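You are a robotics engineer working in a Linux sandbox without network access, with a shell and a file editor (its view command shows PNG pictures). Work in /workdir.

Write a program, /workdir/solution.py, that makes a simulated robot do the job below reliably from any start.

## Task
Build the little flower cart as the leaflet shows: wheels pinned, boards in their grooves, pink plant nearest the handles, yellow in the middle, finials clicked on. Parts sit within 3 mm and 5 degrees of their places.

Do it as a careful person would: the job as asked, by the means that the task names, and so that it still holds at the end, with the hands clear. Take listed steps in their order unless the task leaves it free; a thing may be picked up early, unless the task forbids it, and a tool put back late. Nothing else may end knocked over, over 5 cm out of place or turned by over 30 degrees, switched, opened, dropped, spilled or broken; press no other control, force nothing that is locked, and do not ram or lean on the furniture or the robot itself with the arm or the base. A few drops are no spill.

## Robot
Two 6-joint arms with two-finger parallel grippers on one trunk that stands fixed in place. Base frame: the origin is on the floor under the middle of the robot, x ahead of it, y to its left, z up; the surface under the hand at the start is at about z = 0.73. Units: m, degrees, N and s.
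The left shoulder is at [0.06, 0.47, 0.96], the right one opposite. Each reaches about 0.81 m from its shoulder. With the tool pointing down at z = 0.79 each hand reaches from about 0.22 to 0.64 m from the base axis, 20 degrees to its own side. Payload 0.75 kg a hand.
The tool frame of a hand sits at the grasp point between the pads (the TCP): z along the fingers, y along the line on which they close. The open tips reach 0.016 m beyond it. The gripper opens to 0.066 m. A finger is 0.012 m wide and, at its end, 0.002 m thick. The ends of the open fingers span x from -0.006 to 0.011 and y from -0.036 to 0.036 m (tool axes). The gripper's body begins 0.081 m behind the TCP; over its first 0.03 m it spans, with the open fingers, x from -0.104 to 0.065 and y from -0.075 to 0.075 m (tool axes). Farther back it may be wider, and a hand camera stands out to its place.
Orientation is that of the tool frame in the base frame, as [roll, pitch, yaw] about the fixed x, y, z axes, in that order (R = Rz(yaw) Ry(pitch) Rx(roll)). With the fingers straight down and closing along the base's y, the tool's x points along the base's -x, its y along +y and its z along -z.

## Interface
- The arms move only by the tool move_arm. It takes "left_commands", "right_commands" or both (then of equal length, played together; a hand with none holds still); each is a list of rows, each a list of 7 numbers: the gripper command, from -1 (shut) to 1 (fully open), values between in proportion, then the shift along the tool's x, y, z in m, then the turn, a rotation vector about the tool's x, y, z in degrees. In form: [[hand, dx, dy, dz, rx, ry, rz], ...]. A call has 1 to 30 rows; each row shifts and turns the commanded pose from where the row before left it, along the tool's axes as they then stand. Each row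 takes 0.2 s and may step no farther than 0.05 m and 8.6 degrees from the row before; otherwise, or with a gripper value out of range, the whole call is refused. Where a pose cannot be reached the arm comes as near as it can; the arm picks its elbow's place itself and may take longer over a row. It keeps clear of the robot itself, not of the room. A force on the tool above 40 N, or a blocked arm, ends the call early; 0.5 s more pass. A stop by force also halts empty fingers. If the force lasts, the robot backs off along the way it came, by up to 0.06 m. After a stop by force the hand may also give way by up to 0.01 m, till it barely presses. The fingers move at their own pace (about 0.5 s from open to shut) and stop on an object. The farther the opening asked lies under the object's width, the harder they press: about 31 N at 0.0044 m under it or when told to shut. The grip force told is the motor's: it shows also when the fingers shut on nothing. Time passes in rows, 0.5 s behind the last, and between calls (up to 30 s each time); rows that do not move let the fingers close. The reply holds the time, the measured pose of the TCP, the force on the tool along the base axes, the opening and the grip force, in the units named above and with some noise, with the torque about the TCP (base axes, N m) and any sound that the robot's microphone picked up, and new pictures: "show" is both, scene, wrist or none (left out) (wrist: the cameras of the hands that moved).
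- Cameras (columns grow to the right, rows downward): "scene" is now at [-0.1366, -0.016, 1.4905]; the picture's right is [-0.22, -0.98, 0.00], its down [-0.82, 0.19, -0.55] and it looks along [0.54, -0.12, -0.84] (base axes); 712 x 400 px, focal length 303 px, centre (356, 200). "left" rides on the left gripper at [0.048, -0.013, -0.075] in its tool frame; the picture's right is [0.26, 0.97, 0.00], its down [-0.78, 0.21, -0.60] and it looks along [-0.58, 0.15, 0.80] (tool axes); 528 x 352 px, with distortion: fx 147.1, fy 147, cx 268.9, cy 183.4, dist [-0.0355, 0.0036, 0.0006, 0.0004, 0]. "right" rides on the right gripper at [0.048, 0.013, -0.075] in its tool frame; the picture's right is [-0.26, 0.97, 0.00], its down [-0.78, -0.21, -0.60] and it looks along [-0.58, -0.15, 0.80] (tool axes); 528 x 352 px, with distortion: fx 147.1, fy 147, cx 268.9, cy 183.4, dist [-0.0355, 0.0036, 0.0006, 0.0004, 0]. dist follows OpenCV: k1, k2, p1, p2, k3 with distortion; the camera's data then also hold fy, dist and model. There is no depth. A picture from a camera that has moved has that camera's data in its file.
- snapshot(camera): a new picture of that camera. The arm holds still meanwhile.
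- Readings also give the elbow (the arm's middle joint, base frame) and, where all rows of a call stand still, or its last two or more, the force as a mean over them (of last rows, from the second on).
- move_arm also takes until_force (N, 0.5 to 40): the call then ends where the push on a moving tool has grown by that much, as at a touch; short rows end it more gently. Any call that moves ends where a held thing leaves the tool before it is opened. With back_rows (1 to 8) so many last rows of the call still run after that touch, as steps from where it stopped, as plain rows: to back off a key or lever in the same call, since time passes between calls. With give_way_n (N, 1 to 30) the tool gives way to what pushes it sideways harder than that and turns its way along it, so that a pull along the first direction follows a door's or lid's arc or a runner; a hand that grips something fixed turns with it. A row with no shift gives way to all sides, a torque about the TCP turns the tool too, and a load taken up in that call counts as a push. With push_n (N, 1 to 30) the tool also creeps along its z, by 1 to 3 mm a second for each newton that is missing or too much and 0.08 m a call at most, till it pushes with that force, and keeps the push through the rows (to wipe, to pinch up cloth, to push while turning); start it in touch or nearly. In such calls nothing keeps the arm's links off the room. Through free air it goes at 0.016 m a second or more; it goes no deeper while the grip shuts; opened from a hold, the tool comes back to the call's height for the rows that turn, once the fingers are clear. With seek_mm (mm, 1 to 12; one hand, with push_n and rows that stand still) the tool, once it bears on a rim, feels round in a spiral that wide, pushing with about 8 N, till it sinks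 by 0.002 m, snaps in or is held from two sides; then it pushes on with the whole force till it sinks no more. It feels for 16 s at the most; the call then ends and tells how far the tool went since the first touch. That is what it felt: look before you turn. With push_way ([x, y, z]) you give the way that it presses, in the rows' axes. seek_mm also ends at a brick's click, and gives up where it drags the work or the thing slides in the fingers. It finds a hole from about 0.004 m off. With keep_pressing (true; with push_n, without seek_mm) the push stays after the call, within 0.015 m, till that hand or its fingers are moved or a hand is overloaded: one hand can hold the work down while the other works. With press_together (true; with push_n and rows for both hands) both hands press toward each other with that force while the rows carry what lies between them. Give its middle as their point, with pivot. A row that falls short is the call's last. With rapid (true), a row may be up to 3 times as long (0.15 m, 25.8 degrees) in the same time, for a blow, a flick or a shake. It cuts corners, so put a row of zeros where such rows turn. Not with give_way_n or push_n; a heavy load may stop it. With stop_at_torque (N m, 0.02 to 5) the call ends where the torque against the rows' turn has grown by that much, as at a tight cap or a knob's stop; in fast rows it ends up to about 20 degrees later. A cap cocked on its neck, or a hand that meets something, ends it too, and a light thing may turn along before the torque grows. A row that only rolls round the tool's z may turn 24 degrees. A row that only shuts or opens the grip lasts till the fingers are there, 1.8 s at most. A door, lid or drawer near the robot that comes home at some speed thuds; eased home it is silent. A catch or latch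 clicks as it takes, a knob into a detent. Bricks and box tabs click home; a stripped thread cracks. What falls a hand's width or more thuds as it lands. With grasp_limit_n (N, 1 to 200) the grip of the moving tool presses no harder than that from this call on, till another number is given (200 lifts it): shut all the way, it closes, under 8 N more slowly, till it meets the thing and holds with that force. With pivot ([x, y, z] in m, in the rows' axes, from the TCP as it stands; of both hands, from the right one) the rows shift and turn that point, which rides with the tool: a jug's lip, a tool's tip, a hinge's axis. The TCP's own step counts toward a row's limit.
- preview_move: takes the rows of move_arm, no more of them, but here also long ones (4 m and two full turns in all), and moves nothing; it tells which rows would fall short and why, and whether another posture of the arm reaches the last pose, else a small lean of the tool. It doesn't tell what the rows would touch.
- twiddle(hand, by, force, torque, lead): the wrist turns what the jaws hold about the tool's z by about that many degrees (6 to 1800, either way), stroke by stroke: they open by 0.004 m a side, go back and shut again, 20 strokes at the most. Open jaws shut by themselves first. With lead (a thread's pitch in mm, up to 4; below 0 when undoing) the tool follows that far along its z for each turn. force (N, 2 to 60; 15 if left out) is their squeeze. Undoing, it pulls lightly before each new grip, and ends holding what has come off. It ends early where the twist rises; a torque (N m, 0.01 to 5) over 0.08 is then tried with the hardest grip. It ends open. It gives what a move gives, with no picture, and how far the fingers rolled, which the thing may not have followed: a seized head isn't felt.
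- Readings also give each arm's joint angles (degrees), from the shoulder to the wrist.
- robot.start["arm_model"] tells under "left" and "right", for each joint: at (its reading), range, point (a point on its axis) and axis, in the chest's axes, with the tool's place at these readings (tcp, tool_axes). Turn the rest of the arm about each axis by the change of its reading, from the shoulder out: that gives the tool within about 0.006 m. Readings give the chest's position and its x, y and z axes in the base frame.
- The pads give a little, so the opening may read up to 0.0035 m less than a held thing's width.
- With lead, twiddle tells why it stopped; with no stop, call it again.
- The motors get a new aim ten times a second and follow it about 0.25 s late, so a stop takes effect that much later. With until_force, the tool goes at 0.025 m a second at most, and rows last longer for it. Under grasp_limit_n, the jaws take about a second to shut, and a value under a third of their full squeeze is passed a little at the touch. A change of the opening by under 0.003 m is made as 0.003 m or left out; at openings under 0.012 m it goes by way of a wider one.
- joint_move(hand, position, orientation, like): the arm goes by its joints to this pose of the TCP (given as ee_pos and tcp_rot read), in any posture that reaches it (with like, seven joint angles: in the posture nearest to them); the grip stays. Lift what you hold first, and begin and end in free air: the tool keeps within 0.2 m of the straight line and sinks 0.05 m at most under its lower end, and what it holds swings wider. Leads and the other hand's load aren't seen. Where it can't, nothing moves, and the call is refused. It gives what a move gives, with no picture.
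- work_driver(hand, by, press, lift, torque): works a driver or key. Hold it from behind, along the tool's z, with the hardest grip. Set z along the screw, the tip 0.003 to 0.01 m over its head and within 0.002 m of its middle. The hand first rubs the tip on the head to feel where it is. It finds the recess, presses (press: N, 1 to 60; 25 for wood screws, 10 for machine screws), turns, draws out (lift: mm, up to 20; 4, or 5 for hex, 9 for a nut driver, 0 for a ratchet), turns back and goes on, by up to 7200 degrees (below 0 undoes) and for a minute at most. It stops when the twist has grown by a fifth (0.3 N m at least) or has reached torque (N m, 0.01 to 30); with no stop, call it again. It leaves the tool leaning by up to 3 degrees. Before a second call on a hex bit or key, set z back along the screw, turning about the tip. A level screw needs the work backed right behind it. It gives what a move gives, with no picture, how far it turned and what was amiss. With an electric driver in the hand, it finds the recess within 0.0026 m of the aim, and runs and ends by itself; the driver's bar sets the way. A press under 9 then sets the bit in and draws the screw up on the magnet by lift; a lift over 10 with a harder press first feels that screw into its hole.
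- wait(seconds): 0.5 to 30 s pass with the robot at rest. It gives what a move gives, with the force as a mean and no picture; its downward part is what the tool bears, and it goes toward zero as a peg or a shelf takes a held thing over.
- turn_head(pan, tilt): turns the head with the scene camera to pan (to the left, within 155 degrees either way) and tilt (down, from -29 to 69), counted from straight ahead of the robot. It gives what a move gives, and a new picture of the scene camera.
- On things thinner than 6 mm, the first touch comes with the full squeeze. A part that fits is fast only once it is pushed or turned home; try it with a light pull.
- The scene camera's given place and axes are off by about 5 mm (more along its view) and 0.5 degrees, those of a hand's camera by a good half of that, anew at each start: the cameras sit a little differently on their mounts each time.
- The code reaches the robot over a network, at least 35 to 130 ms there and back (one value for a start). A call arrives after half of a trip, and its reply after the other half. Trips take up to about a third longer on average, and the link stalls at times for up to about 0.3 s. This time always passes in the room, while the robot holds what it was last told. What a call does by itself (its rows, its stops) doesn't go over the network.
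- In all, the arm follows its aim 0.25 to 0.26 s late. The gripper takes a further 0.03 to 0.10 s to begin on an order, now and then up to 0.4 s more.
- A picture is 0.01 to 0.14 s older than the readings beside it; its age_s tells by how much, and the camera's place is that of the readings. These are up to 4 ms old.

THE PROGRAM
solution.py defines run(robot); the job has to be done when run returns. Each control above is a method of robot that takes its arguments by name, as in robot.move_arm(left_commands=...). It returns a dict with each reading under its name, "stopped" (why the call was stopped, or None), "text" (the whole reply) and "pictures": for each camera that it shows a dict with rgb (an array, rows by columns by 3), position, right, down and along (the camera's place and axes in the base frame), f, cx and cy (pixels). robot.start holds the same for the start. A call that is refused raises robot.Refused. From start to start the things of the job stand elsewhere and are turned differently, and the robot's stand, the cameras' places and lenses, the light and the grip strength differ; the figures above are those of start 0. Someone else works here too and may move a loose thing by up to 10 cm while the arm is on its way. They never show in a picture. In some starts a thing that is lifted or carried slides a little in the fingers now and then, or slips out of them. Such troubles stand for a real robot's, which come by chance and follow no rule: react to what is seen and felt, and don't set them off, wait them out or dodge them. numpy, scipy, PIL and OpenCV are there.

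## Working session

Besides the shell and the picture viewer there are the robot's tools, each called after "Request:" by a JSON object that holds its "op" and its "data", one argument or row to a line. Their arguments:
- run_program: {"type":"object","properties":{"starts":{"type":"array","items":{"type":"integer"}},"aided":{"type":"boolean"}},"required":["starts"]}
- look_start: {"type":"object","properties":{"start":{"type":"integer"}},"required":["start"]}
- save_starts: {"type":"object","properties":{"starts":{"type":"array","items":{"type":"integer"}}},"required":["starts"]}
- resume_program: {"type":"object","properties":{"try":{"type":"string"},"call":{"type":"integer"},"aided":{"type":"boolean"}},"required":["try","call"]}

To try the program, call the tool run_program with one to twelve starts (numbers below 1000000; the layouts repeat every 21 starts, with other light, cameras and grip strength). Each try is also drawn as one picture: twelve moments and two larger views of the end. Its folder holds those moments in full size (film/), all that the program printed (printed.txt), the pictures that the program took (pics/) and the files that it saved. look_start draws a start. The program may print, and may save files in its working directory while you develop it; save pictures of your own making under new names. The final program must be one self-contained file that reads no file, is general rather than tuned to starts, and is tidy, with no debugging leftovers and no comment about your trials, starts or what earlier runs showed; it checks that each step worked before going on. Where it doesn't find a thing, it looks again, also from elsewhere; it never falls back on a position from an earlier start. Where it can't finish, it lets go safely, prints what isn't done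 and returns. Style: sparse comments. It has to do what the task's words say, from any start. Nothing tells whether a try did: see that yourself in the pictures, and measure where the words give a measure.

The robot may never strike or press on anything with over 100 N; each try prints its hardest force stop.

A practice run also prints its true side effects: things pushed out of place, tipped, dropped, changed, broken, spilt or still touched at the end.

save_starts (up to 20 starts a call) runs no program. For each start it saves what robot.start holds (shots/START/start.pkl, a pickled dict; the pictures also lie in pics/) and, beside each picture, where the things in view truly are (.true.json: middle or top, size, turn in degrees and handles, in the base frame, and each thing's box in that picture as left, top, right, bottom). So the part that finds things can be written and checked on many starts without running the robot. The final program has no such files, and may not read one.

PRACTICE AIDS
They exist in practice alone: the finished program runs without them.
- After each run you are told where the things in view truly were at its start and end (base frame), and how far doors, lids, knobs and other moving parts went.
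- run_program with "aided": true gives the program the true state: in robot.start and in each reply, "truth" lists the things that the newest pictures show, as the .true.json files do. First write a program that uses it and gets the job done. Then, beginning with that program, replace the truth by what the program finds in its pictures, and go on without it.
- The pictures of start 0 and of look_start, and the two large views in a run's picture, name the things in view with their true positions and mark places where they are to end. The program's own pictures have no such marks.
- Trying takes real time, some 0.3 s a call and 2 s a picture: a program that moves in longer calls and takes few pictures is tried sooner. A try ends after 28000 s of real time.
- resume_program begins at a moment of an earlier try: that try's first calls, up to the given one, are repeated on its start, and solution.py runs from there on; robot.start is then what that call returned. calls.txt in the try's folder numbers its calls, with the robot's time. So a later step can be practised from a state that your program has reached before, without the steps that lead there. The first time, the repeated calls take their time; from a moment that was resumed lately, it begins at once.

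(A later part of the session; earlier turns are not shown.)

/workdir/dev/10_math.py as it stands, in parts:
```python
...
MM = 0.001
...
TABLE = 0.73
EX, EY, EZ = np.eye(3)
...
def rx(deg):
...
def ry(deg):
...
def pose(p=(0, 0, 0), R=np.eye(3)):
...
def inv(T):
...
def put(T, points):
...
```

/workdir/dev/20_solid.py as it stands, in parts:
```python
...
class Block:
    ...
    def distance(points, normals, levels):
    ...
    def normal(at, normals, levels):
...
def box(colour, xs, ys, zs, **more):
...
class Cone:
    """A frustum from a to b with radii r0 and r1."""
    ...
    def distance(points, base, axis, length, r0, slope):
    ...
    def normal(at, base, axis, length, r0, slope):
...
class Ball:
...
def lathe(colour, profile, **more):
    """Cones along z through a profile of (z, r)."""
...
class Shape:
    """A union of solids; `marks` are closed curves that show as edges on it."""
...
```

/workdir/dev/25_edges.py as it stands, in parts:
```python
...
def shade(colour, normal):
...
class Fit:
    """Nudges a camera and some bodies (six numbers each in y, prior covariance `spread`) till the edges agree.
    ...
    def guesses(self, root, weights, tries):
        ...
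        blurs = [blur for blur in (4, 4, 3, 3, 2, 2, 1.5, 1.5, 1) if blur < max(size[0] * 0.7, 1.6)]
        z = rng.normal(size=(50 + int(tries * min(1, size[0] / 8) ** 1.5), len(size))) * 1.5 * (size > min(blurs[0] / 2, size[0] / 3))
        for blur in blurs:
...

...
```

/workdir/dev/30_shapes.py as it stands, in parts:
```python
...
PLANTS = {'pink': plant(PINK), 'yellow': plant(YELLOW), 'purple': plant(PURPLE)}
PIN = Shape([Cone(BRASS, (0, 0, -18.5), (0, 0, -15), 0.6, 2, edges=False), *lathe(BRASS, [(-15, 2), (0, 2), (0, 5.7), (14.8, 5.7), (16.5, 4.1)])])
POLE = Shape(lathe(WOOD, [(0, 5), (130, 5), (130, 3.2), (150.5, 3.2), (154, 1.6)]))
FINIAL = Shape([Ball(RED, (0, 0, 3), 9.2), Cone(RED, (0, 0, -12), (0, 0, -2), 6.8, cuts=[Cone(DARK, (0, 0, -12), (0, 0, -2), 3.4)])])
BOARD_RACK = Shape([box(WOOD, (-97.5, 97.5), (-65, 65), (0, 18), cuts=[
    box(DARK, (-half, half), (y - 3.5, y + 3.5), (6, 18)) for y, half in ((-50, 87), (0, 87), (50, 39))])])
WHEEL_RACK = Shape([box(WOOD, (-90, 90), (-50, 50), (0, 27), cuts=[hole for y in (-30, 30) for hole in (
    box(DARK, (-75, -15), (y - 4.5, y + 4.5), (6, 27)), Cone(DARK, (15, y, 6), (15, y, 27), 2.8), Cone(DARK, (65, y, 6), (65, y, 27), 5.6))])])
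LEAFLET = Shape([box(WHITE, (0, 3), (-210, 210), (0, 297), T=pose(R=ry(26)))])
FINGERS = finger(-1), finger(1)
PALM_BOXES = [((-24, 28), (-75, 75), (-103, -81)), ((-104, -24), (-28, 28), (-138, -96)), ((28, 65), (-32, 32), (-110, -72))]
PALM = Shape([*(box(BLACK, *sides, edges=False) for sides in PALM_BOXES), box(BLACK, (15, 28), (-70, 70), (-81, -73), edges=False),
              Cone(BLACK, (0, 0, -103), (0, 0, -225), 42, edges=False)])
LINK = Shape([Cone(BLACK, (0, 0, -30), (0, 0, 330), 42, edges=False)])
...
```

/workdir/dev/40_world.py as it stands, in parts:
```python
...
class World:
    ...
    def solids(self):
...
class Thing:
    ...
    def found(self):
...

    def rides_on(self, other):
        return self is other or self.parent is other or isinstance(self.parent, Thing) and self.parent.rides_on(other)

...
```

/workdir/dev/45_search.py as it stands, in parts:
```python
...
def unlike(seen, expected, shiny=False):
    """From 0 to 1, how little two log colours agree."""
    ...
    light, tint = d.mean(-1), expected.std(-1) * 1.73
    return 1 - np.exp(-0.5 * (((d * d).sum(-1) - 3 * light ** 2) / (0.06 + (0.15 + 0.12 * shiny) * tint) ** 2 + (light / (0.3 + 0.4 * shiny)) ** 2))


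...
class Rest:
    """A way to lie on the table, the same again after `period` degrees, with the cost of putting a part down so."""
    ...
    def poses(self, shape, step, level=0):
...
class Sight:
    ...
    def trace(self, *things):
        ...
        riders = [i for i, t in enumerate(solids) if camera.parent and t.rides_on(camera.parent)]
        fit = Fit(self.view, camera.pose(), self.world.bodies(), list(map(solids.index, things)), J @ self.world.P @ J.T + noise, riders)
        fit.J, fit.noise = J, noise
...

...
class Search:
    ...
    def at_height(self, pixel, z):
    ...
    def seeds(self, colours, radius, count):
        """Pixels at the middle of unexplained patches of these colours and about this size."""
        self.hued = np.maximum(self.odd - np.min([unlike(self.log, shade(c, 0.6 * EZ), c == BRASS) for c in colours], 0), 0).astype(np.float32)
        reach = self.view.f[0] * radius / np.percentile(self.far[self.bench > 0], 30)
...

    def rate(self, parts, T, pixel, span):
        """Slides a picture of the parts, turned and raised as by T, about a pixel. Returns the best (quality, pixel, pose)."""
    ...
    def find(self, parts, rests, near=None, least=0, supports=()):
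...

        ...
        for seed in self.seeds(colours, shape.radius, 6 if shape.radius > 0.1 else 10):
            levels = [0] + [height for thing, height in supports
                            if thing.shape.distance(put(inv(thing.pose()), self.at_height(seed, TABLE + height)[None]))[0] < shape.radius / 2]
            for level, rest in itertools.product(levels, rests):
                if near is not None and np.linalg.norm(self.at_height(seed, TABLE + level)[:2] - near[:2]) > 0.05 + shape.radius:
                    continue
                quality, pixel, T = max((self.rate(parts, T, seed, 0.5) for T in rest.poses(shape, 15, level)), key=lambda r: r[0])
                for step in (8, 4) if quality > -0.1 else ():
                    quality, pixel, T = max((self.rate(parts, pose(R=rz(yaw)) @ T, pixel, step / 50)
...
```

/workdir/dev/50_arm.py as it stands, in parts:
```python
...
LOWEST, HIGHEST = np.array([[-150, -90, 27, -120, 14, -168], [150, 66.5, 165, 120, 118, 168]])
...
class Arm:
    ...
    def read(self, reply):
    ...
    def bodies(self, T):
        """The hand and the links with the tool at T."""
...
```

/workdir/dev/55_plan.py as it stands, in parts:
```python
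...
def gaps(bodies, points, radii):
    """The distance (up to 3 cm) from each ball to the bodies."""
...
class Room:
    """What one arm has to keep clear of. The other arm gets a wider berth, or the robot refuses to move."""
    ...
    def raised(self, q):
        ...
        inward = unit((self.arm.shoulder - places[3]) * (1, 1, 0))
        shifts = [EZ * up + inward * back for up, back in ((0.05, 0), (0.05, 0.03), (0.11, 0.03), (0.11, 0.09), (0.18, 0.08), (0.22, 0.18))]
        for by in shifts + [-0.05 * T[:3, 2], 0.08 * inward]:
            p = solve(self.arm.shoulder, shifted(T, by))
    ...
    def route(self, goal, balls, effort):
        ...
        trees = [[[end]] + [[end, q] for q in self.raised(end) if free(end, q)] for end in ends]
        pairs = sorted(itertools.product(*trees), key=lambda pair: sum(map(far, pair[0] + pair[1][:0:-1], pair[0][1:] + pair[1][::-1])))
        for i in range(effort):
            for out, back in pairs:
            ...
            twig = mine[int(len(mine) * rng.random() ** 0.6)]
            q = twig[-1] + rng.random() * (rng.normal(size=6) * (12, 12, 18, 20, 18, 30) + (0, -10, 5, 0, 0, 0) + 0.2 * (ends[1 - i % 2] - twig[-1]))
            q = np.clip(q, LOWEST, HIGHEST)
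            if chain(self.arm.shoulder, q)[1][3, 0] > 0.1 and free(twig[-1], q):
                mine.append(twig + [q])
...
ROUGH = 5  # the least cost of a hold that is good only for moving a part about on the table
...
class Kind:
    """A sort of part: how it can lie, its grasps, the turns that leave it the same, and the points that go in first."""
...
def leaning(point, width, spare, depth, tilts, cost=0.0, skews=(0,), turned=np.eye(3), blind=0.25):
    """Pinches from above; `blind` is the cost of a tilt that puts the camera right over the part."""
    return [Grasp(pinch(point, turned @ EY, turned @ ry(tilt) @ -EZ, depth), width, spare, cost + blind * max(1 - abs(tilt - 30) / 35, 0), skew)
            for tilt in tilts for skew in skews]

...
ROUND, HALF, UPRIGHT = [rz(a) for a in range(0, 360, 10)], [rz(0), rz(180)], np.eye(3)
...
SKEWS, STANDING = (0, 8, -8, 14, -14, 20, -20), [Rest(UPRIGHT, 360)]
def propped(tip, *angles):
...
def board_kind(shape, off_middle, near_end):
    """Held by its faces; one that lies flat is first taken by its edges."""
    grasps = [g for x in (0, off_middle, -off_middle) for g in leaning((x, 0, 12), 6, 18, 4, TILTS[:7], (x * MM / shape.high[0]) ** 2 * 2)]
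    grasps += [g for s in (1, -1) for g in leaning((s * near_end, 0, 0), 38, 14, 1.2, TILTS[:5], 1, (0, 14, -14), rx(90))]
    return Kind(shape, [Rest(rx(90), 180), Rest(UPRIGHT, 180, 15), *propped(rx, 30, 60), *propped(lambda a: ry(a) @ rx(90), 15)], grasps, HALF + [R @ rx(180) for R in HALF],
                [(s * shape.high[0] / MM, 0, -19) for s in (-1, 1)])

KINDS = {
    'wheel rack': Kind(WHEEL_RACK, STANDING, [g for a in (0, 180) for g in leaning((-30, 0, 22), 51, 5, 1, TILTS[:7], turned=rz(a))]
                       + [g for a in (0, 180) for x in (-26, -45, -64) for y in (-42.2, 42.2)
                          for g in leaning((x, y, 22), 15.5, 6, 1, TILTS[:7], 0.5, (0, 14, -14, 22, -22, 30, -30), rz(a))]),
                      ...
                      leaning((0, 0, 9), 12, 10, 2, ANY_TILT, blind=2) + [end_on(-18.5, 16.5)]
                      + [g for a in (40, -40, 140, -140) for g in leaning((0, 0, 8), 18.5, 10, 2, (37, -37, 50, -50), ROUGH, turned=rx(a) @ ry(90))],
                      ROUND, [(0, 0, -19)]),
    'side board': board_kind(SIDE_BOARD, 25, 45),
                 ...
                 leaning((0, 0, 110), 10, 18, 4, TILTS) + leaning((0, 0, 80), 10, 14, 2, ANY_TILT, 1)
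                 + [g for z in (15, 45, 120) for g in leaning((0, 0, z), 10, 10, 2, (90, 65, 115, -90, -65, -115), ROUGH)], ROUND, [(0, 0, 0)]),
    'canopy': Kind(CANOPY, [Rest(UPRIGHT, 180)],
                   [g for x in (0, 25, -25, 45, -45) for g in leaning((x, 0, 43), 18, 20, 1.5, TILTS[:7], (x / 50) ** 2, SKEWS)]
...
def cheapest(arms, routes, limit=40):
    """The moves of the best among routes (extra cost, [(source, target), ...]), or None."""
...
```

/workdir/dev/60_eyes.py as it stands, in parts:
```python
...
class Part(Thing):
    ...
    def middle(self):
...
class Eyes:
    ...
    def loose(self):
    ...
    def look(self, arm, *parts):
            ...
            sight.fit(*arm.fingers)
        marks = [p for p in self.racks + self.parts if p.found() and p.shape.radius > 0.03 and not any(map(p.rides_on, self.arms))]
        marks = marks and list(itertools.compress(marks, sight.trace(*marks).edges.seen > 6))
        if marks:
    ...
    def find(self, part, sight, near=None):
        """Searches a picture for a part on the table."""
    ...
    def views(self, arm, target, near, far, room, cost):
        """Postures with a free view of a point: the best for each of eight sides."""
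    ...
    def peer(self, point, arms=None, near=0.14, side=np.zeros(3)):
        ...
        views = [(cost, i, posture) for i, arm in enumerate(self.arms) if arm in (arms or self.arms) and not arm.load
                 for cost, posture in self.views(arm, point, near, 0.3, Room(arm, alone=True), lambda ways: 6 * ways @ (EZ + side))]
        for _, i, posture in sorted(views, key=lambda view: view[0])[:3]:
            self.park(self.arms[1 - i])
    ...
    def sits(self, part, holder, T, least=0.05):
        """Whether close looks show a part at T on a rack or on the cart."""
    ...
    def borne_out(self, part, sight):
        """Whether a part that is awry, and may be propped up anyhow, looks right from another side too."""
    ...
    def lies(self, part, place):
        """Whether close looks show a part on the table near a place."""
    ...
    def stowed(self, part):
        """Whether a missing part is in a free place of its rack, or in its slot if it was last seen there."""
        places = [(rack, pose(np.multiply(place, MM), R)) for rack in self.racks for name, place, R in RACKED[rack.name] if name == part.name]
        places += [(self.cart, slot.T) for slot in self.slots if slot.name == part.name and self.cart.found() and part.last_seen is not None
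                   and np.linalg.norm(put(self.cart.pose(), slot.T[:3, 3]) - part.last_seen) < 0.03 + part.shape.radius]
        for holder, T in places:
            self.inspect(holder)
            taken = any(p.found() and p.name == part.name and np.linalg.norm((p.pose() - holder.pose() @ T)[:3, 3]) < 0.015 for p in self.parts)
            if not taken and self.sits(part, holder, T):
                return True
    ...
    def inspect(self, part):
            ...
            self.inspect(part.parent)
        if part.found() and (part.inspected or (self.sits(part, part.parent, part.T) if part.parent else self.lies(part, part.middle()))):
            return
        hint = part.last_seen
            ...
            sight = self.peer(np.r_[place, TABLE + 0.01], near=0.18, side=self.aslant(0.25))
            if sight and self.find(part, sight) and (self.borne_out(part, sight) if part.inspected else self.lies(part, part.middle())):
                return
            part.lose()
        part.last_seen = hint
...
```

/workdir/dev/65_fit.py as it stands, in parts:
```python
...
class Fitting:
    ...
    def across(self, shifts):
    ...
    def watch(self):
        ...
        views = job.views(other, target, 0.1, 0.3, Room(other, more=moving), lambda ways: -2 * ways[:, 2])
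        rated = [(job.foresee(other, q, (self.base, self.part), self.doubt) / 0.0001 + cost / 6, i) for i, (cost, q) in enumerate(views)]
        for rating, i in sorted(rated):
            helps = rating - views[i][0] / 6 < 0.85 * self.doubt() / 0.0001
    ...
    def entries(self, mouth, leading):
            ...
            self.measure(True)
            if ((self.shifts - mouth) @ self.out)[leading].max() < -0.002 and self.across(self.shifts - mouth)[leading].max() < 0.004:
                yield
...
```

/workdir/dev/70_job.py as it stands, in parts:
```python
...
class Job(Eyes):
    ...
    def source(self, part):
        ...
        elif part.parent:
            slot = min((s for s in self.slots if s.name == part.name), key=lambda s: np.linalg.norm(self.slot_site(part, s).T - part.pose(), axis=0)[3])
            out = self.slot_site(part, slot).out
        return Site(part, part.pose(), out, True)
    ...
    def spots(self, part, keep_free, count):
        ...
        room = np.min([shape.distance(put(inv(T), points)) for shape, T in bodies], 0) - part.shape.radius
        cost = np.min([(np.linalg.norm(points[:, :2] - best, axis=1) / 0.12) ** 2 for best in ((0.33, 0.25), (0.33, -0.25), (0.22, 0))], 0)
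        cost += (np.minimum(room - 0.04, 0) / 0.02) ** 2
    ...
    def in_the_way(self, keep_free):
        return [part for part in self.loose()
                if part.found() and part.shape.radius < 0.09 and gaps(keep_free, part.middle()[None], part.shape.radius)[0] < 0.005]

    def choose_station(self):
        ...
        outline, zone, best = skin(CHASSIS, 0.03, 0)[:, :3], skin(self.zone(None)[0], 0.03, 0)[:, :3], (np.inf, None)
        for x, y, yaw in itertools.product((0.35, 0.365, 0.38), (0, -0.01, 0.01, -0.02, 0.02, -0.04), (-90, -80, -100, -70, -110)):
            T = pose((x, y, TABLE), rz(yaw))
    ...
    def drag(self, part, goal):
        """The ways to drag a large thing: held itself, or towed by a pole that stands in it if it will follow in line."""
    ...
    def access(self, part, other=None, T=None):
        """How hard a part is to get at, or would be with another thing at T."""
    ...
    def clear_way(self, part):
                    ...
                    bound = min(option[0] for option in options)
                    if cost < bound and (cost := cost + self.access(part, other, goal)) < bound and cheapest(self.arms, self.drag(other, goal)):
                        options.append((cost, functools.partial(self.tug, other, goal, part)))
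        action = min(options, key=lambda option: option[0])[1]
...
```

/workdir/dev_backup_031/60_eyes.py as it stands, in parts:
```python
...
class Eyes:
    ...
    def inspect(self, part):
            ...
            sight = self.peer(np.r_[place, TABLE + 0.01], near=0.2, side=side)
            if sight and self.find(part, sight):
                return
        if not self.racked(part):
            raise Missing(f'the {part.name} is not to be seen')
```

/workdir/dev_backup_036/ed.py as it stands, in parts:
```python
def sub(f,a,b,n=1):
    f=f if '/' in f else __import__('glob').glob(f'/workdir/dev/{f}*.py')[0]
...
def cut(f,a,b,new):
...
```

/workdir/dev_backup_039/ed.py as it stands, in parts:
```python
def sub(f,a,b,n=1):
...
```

```bash
cd /workdir && cat > /tmp/tidy.py <<'E'
exec(open('/workdir/dev/ed.py').read())
sub('25',"        z = rng.normal(size=(50 + int(tries * min(1, size[0] / 8) ** 1.5), len(size))) * 1.5 * (size > min(blurs[0] / 2, size[0] / 3))",
"        count = 50 + int(tries * min(1, size[0] / 8) ** 1.5)\n        z = rng.normal(size=(count, len(size))) * 1.5 * (size > min(blurs[0] / 2, size[0] / 3))")
sub('30',"0.6, 2, edges=False), *lathe(BRASS,","0.6, 2, edges=False),\n             *lathe(BRASS,")
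sub('30',"FINIAL = Shape([Ball(RED, (0, 0, 3), 9.2), Cone(","FINIAL = Shape([Ball(RED, (0, 0, 3), 9.2),\n                Cone(")
sub('30',"(6, 27)), Cone(DARK, (15, y, 6)","(6, 27)),\n    Cone(DARK, (15, y, 6)")
sub('30',"for sides in PALM_BOXES), box(BLACK, (15, 28)","for sides in PALM_BOXES),\n              box(BLACK, (15, 28)")
sub('45',"    return 1 - np.exp(-0.5 * (((d * d).sum(-1) - 3 * light ** 2) / (0.06 + (0.15 + 0.12 * shiny) * tint) ** 2 + (light / (0.3 + 0.4 * shiny)) ** 2))",
"    hue = ((d * d).sum(-1) - 3 * light ** 2) / (0.06 + (0.15 + 0.12 * shiny) * tint) ** 2\n    return 1 - np.exp(-0.5 * (hue + (light / (0.3 + 0.4 * shiny)) ** 2))")
sub('45',"        fit = Fit(self.view, camera.pose(), self.world.bodies(), list(map(solids.index, things)), J @ self.world.P @ J.T + noise, riders)",
"        wanted, spread = list(map(solids.index, things)), J @ self.world.P @ J.T + noise\n        fit = Fit(self.view, camera.pose(), self.world.bodies(), wanted, spread, riders)")
sub('45',"        self.hued = np.maximum(self.odd - np.min([unlike(self.log, shade(c, 0.6 * EZ), c == BRASS) for c in colours], 0), 0).astype(np.float32)",
"        off_colour = np.min([unlike(self.log, shade(c, 0.6 * EZ), c == BRASS) for c in colours], 0)\n        self.hued = np.maximum(self.odd - off_colour, 0).astype(np.float32)")
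sub('45',"""            levels = [0] + [height for thing, height in supports
                            if thing.shape.distance(put(inv(thing.pose()), self.at_height(seed, TABLE + height)[None]))[0] < shape.radius / 2]
""","""            levels = [0] + [height for thing, height in supports
                            if thing.distance(self.at_height(seed, TABLE + height)) < shape.radius / 2]
""")
sub('40',"    def rides_on(","""    def distance(self, point):
        return self.shape.distance(put(inv(self.pose()), point[None]))[0]

    def rides_on(""")
sub('45',"                quality, pixel, T = max((self.rate(parts, T, seed, 0.5) for T in rest.poses(shape, 15, level)), key=lambda r: r[0])",
"                quality, pixel, T = max((self.rate(parts, T, seed, 0.5) for T in rest.poses(shape, 15, level)),\n                                        key=lambda r: r[0])")
sub('55',"        shifts = [EZ * up + inward * back for up, back in ((0.05, 0),","        shifts = [EZ * up + inward * back\n                  for up, back in ((0.05, 0),")
sub('55',"        pairs = sorted(itertools.product(*trees), key=lambda pair:","        pairs = sorted(itertools.product(*trees),\n                       key=lambda pair:")
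sub('55',"""            q = twig[-1] + rng.random() * (rng.normal(size=6) * (12, 12, 18, 20, 18, 30) + (0, -10, 5, 0, 0, 0) + 0.2 * (ends[1 - i % 2] - twig[-1]))
            q = np.clip(q, LOWEST, HIGHEST)
""","""            pull = (0, -10, 5, 0, 0, 0) + 0.2 * (ends[1 - i % 2] - twig[-1])
            q = np.clip(twig[-1] + rng.random() * (rng.normal(size=6) * (12, 12, 18, 20, 18, 30) + pull), LOWEST, HIGHEST)
""")
sub('55',"depth), width, spare, cost + blind * max(1 - abs(tilt - 30) / 35, 0), skew)\n            for tilt","depth), width, spare,\n                  cost + blind * max(1 - abs(tilt - 30) / 35, 0), skew) for tilt")
sub('55',"    grasps = [g for x in (0, off_middle, -off_middle) for g in","    grasps = [g for x in (0, off_middle, -off_middle)\n              for g in")
sub('55',"""    return Kind(shape, [Rest(rx(90), 180), Rest(UPRIGHT, 180, 15), *propped(rx, 30, 60), *propped(lambda a: ry(a) @ rx(90), 15)], grasps, HALF + [R @ rx(180) for R in HALF],
                [(s * shape.high[0] / MM, 0, -19) for s in (-1, 1)])""","""    rests = [Rest(rx(90), 180), Rest(UPRIGHT, 180, 15), *propped(rx, 30, 60), *propped(lambda a: ry(a) @ rx(90), 15)]
    return Kind(shape, rests, grasps, HALF + [R @ rx(180) for R in HALF], [(s * shape.high[0] / MM, 0, -19) for s in (-1, 1)])""")
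sub('55',"Kind(WHEEL_RACK, STANDING, [g for a","Kind(WHEEL_RACK, STANDING,\n                       [g for a")
sub('55',"+ [g for a in (40, -40, 140, -140) for g in","+ [g for a in (40, -40, 140, -140)\n                         for g in")
sub('55',"(90, 65, 115, -90, -65, -115), ROUGH)], ROUND,","(90, 65, 115, -90, -65, -115), ROUGH)],\n                 ROUND,")
sub('60',"        marks = [p for p in self.racks + self.parts if p.found()","        marks = [p for p in self.racks + self.parts\n                 if p.found()")
sub('60',"self.views(arm, point, near, 0.3, Room(arm, alone=True), lambda ways:","self.views(arm, point, near, 0.3, Room(arm, alone=True),\n                                                 lambda ways:")
sub('60',"        places = [(rack, pose(np.multiply(place, MM), R)) for rack in self.racks for name","        places = [(rack, pose(np.multiply(place, MM), R))\n                  for rack in self.racks for name")
sub('60',"""        places += [(self.cart, slot.T) for slot in self.slots if slot.name == part.name and self.cart.found() and part.last_seen is not None
                   and np.linalg.norm(put(self.cart.pose(), slot.T[:3, 3]) - part.last_seen) < 0.03 + part.shape.radius]
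""","""        if self.cart.found() and part.last_seen is not None:
            places += [(self.cart, slot.T) for slot in self.slots if slot.name == part.name
                       and np.linalg.norm(put(self.cart.pose(), slot.T[:3, 3]) - part.last_seen) < 0.03 + part.shape.radius]
""")
sub('60',"< 0.015 for p in self.parts)","< 0.015\n                        for p in self.parts)")
sub('60',"        if part.found() and (part.inspected or (self.sits(part, part.parent, part.T) if part.parent else self.lies(part, part.middle()))):",
"        if part.found() and (part.inspected or\n                             (self.sits(part, part.parent, part.T) if part.parent else self.lies(part, part.middle()))):")
sub('60',"            if sight and self.find(part, sight) and (self.borne_out(part, sight) if part.inspected else self.lies(part, part.middle())):\n                return\n",
"            if sight and self.find(part, sight):\n                if self.borne_out(part, sight) if part.inspected else self.lies(part, part.middle()):\n                    return\n")
sub('65',"/ 0.0001 + cost / 6, i) for i,","/ 0.0001 + cost / 6, i)\n                 for i,")
sub('65',"            if ((self.shifts - mouth) @ self.out)[leading].max() < -0.002 and self.across(self.shifts - mouth)[leading].max() < 0.004:",
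"            beyond = (self.shifts - mouth)[leading]\n            if (beyond @ self.out).max() < -0.002 and self.across(beyond).max() < 0.004:")
sub('70',"            slot = min((s for s in self.slots if s.name == part.name), key=lambda s:","            slot = min((s for s in self.slots if s.name == part.name),\n                       key=lambda s:")
sub('70',"        cost = np.min([(np.linalg.norm(points[:, :2] - best, axis=1) / 0.12) ** 2 for best in ((0.33, 0.25), (0.33, -0.25), (0.22, 0))], 0)",
"        handy = (0.33, 0.25), (0.33, -0.25), (0.22, 0)\n        cost = np.min([(np.linalg.norm(points[:, :2] - spot, axis=1) / 0.12) ** 2 for spot in handy], 0)")
sub('70',"""        return [part for part in self.loose()
                if part.found() and part.shape.radius < 0.09 and gaps(""","""        return [part for part in self.loose() if part.found() and part.shape.radius < 0.09
                and gaps(""")
sub('70',"""        for x, y, yaw in itertools.product((0.35, 0.365, 0.38), (0, -0.01, 0.01, -0.02, 0.02, -0.04), (-90, -80, -100, -70, -110)):""",
"""        xs, ys, yaws = (0.35, 0.365, 0.38), (0, -0.01, 0.01, -0.02, 0.02, -0.04), (-90, -80, -100, -70, -110)
        for x, y, yaw in itertools.product(xs, ys, yaws):""")
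sub('70',"""                    if cost < bound and (cost := cost + self.access(part, other, goal)) < bound and cheapest(self.arms, self.drag(other, goal)):
""","""                    cost += self.access(part, other, goal) if cost < bound else 0
                    if cost < bound and cheapest(self.arms, self.drag(other, goal)):
""")
E
python /tmp/tidy.py && python dev/build.py final && awk 'length>130 {print FILENAME":"FNR": "length": "$0}' dev/[0-9][0-9]_*.py; (OMP_NUM_THREADS=1 timeout 550 python dev/dryall.py 0 1 2 3 4 5 6 7 8 9 > /tmp/d0.txt 2>&1 & OMP_NUM_THREADS=1 timeout 550 python dev/dryall.py 11 12 13 14 15 16 17 18 19 > /tmp/d1.txt 2>&1; wait); cat /tmp/d0.txt /tmp/d1.txt | cut -c1-260
```

```text
0  calls 1237 cpu 4 ch:l0.2 ch:r0.2 wh:r0.2 wh:r0.5 li:r0.5 li:r3.4 ta:l0.7 si:l0.2 si:l0.2 pi:r0.2 ye:r0.5 pu:r0.4 po:r0.8 po:r0.0 ca:l0.8 fi:l2.0 fi:l3.3 fi:l1.7
1  calls 1188 cpu 4 pi:r0.4 ch:l0.8 wh:r0.2 wh:r1.3 li:r0.6 li:r3.7 ta:l0.7 si:l0.2 si:l0.2 pi:r0.4 ye:r0.5 pu:r0.4 po:r0.9 po:r0.0 ca:l3.1 fi:l1.7 fi:l1.7
2  calls 1225 cpu 4 pi:r0.5 ch:l0.3 wh:r0.2 wh:r0.5 li:r0.5 li:r3.4 ta:l0.7 si:l0.2 si:l0.3 pi:r0.4 ye:r0.4 pu:r0.7 po:r0.8 po:r0.0 ca:l3.1 fi:l1.8 fi:l0.3 fi:l1.7
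3  calls 1352 cpu 61 ch:l0.1 ch:r0.3 TUG wheel rack [-12.5,-21.7] po:r0.2 wh:r1.9 TUG wheel rack [-37.5,-65.] li:r6.5 wh:r2.5 wh:r1.5 li:r6.2 li:r0.7! li:r8.2 ta:l0.6 si:l0.1 si:l0.2 pi:r0.2 ye:r0.4 pu:r0.3 po:r0.8 po:r0.0 ca:l0.5 fi:l1.8 fi:r3.6 TUG wheel rac
4  calls 1118 cpu 3 ch:r0.2 wh:r0.2 wh:r1.5 li:r0.6 li:r4.3 ta:l0.7 si:l0.2 si:l0.2 pi:l1.3 ye:r0.4 pu:r0.3 po:r0.9 po:r0.0 ca:l0.3 fi:l1.9 fi:l2.1
5  calls 1383 cpu 29 pi:l0.4 pu:r1.2 li:r0.5 ch:l0.1 wh:r1.4 TUG wheel rack [-65.,-37.5] wh:r2.1 wh:r0.5 li:r1.2 li:r0.5 li:r4.8 ta:l0.7 si:l0.2 si:l0.2 pi:l0.5 ye:r0.4 pu:r0.5 po:r0.8 po:r0.0 ca:l1.4 fi:l2.2 fi:l3.2 fi:l1.9 TUG wheel rack [65.,37.5] wh:r1.7
6  calls 1258 cpu 4 pi:r0.4 pu:r0.5 ch:l0.2 wh:r0.4 wh:r1.7 li:r0.4 li:r3.4 ta:l0.7 si:l0.2 si:l0.2 pi:r0.4 ye:r0.5 pu:r0.3 po:r0.8 po:r0.2 ca:l1.8 fi:r1.9 fi:l0.5 fi:l1.7
7  calls 1250 cpu 4 pi:l0.5 pu:r0.4 ch:l0.4 wh:r0.3 wh:r0.6 li:r0.4 li:r3.4 ta:l0.7 si:l0.2 si:l0.3 pi:l0.5 ye:r0.4 pu:r0.3 po:r0.8 po:r0.1 ca:l2.2 fi:l1.7 fi:l0.4 fi:l1.7
8  calls 1245 cpu 5 ch:l0.2 ch:r0.3 wh:r0.6 TUG wheel rack [-12.5,-21.7] wh:r1.3 wh:r1.3 li:r0.5 li:r3.4 ta:l0.7 si:l0.2 si:l0.3 pi:r0.2 ye:r0.2 pu:r0.4 po:r0.8 po:r0.0 TUG canopy [-86.6,-50.] ca:l4.2 ca:l1.9 fi:l1.7 fi:l1.6
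11  calls 1250 cpu 36 pi:r0.4 ye:r0.4 ch:l0.6 wh:r0.2 wh:r0.5 li:r0.9 li:r0.5 li:r5.5 ta:l0.6 si:l0.1 si:l0.2 pi:r0.4 ye:r0.3 pu:r0.4 po:r0.8 po:r0.0 ca:l3.1 fi:l1.7 fi:l1.7
12  calls 1233 cpu 16 pu:r0.5 ch:l0.7 wh:r0.2 wh:r1.0 li:r0.6 li:r4.1 li:r5.5 ta:l0.7 si:l0.1 si:l0.2 pi:r0.3 ye:r0.4 pu:r0.4 po:r0.9 po:r0.0 ca:l1.2 fi:l1.7 fi:l1.7
13  calls 1290 cpu 34 pi:r0.5 fi:l0.0 ch:l0.6 wh:r0.2 wh:r0.2 li:r0.9 li:r0.7 li:r4.8 ta:l0.7 si:l0.2 si:l0.2 pi:r0.5 ye:r0.4 pu:r0.3 po:r0.9 po:r0.0 ca:l3.1 fi:l1.8 fi:l0.1 fi:l1.7
14  calls 1298 cpu 4 pi:r0.4 pu:r0.4 fi:l0.0 ch:l1.1 wh:r0.2 wh:r0.2 li:r0.9 li:r5.8 ta:l0.7 si:l0.2 si:l0.3 pi:r0.4 ye:r0.5 pu:r0.3 po:r0.9 po:r0.0 ca:l3.1 fi:l2.0 fi:l0.3 fi:l1.7
15  calls 1269 cpu 4 pi:r0.4 pu:l0.4 fi:l0.1 ch:l1.1 wh:r0.2 wh:r0.2 li:r0.5 li:r3.5 ta:l0.7 si:l0.1 si:l0.2 pi:r0.4 ye:r0.4 pu:l0.6 po:r0.9 po:r0.0 ca:l3.1 fi:l1.7 fi:l3.1
16  calls 1135 cpu 3 ch:r0.2 wh:r0.2 wh:r0.2 li:r0.9 li:r5.9 ta:l0.7 si:l0.2 si:l0.3 pi:r0.5 ye:r0.3 pu:r0.5 po:r0.9 po:r0.0 ca:l1.8 fi:l1.9 fi:l2.6
17  calls 1193 cpu 4 pi:r0.6 ch:l1.1 wh:r0.2 wh:r0.5 li:r0.5 li:r3.4 ta:l0.6 si:l0.1 si:l0.2 pi:r0.4 ye:r0.3 pu:r0.2 po:r0.8 po:r0.0 ca:l3.1 fi:l1.8 fi:l1.8
18  calls 1161 cpu 3 fi:l0.4 ch:l0.2 wh:r0.3 wh:r1.3 li:r0.4 li:r3.4 ta:l0.7 si:l0.2 si:l0.2 pi:r0.3 ye:r0.5 pu:r0.3 po:r0.8 po:r0.2 ca:l1.1 fi:l2.0 fi:l2.1
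19  calls 1266 cpu 4 pu:r0.5 ch:l0.1 ch:r0.3 wh:r0.2 wh:r0.5 li:r0.5 li:r3.5 ta:l0.7 si:l0.2 si:l0.3 pi:r0.4 ye:r0.5 pu:r0.5 po:r0.8 po:r0.0 ca:l3.1 fi:l1.8 fi:l1.7 fi:l1.7
```

```bash
cd /workdir && python dev/build.py
```

```text
(no output)
```

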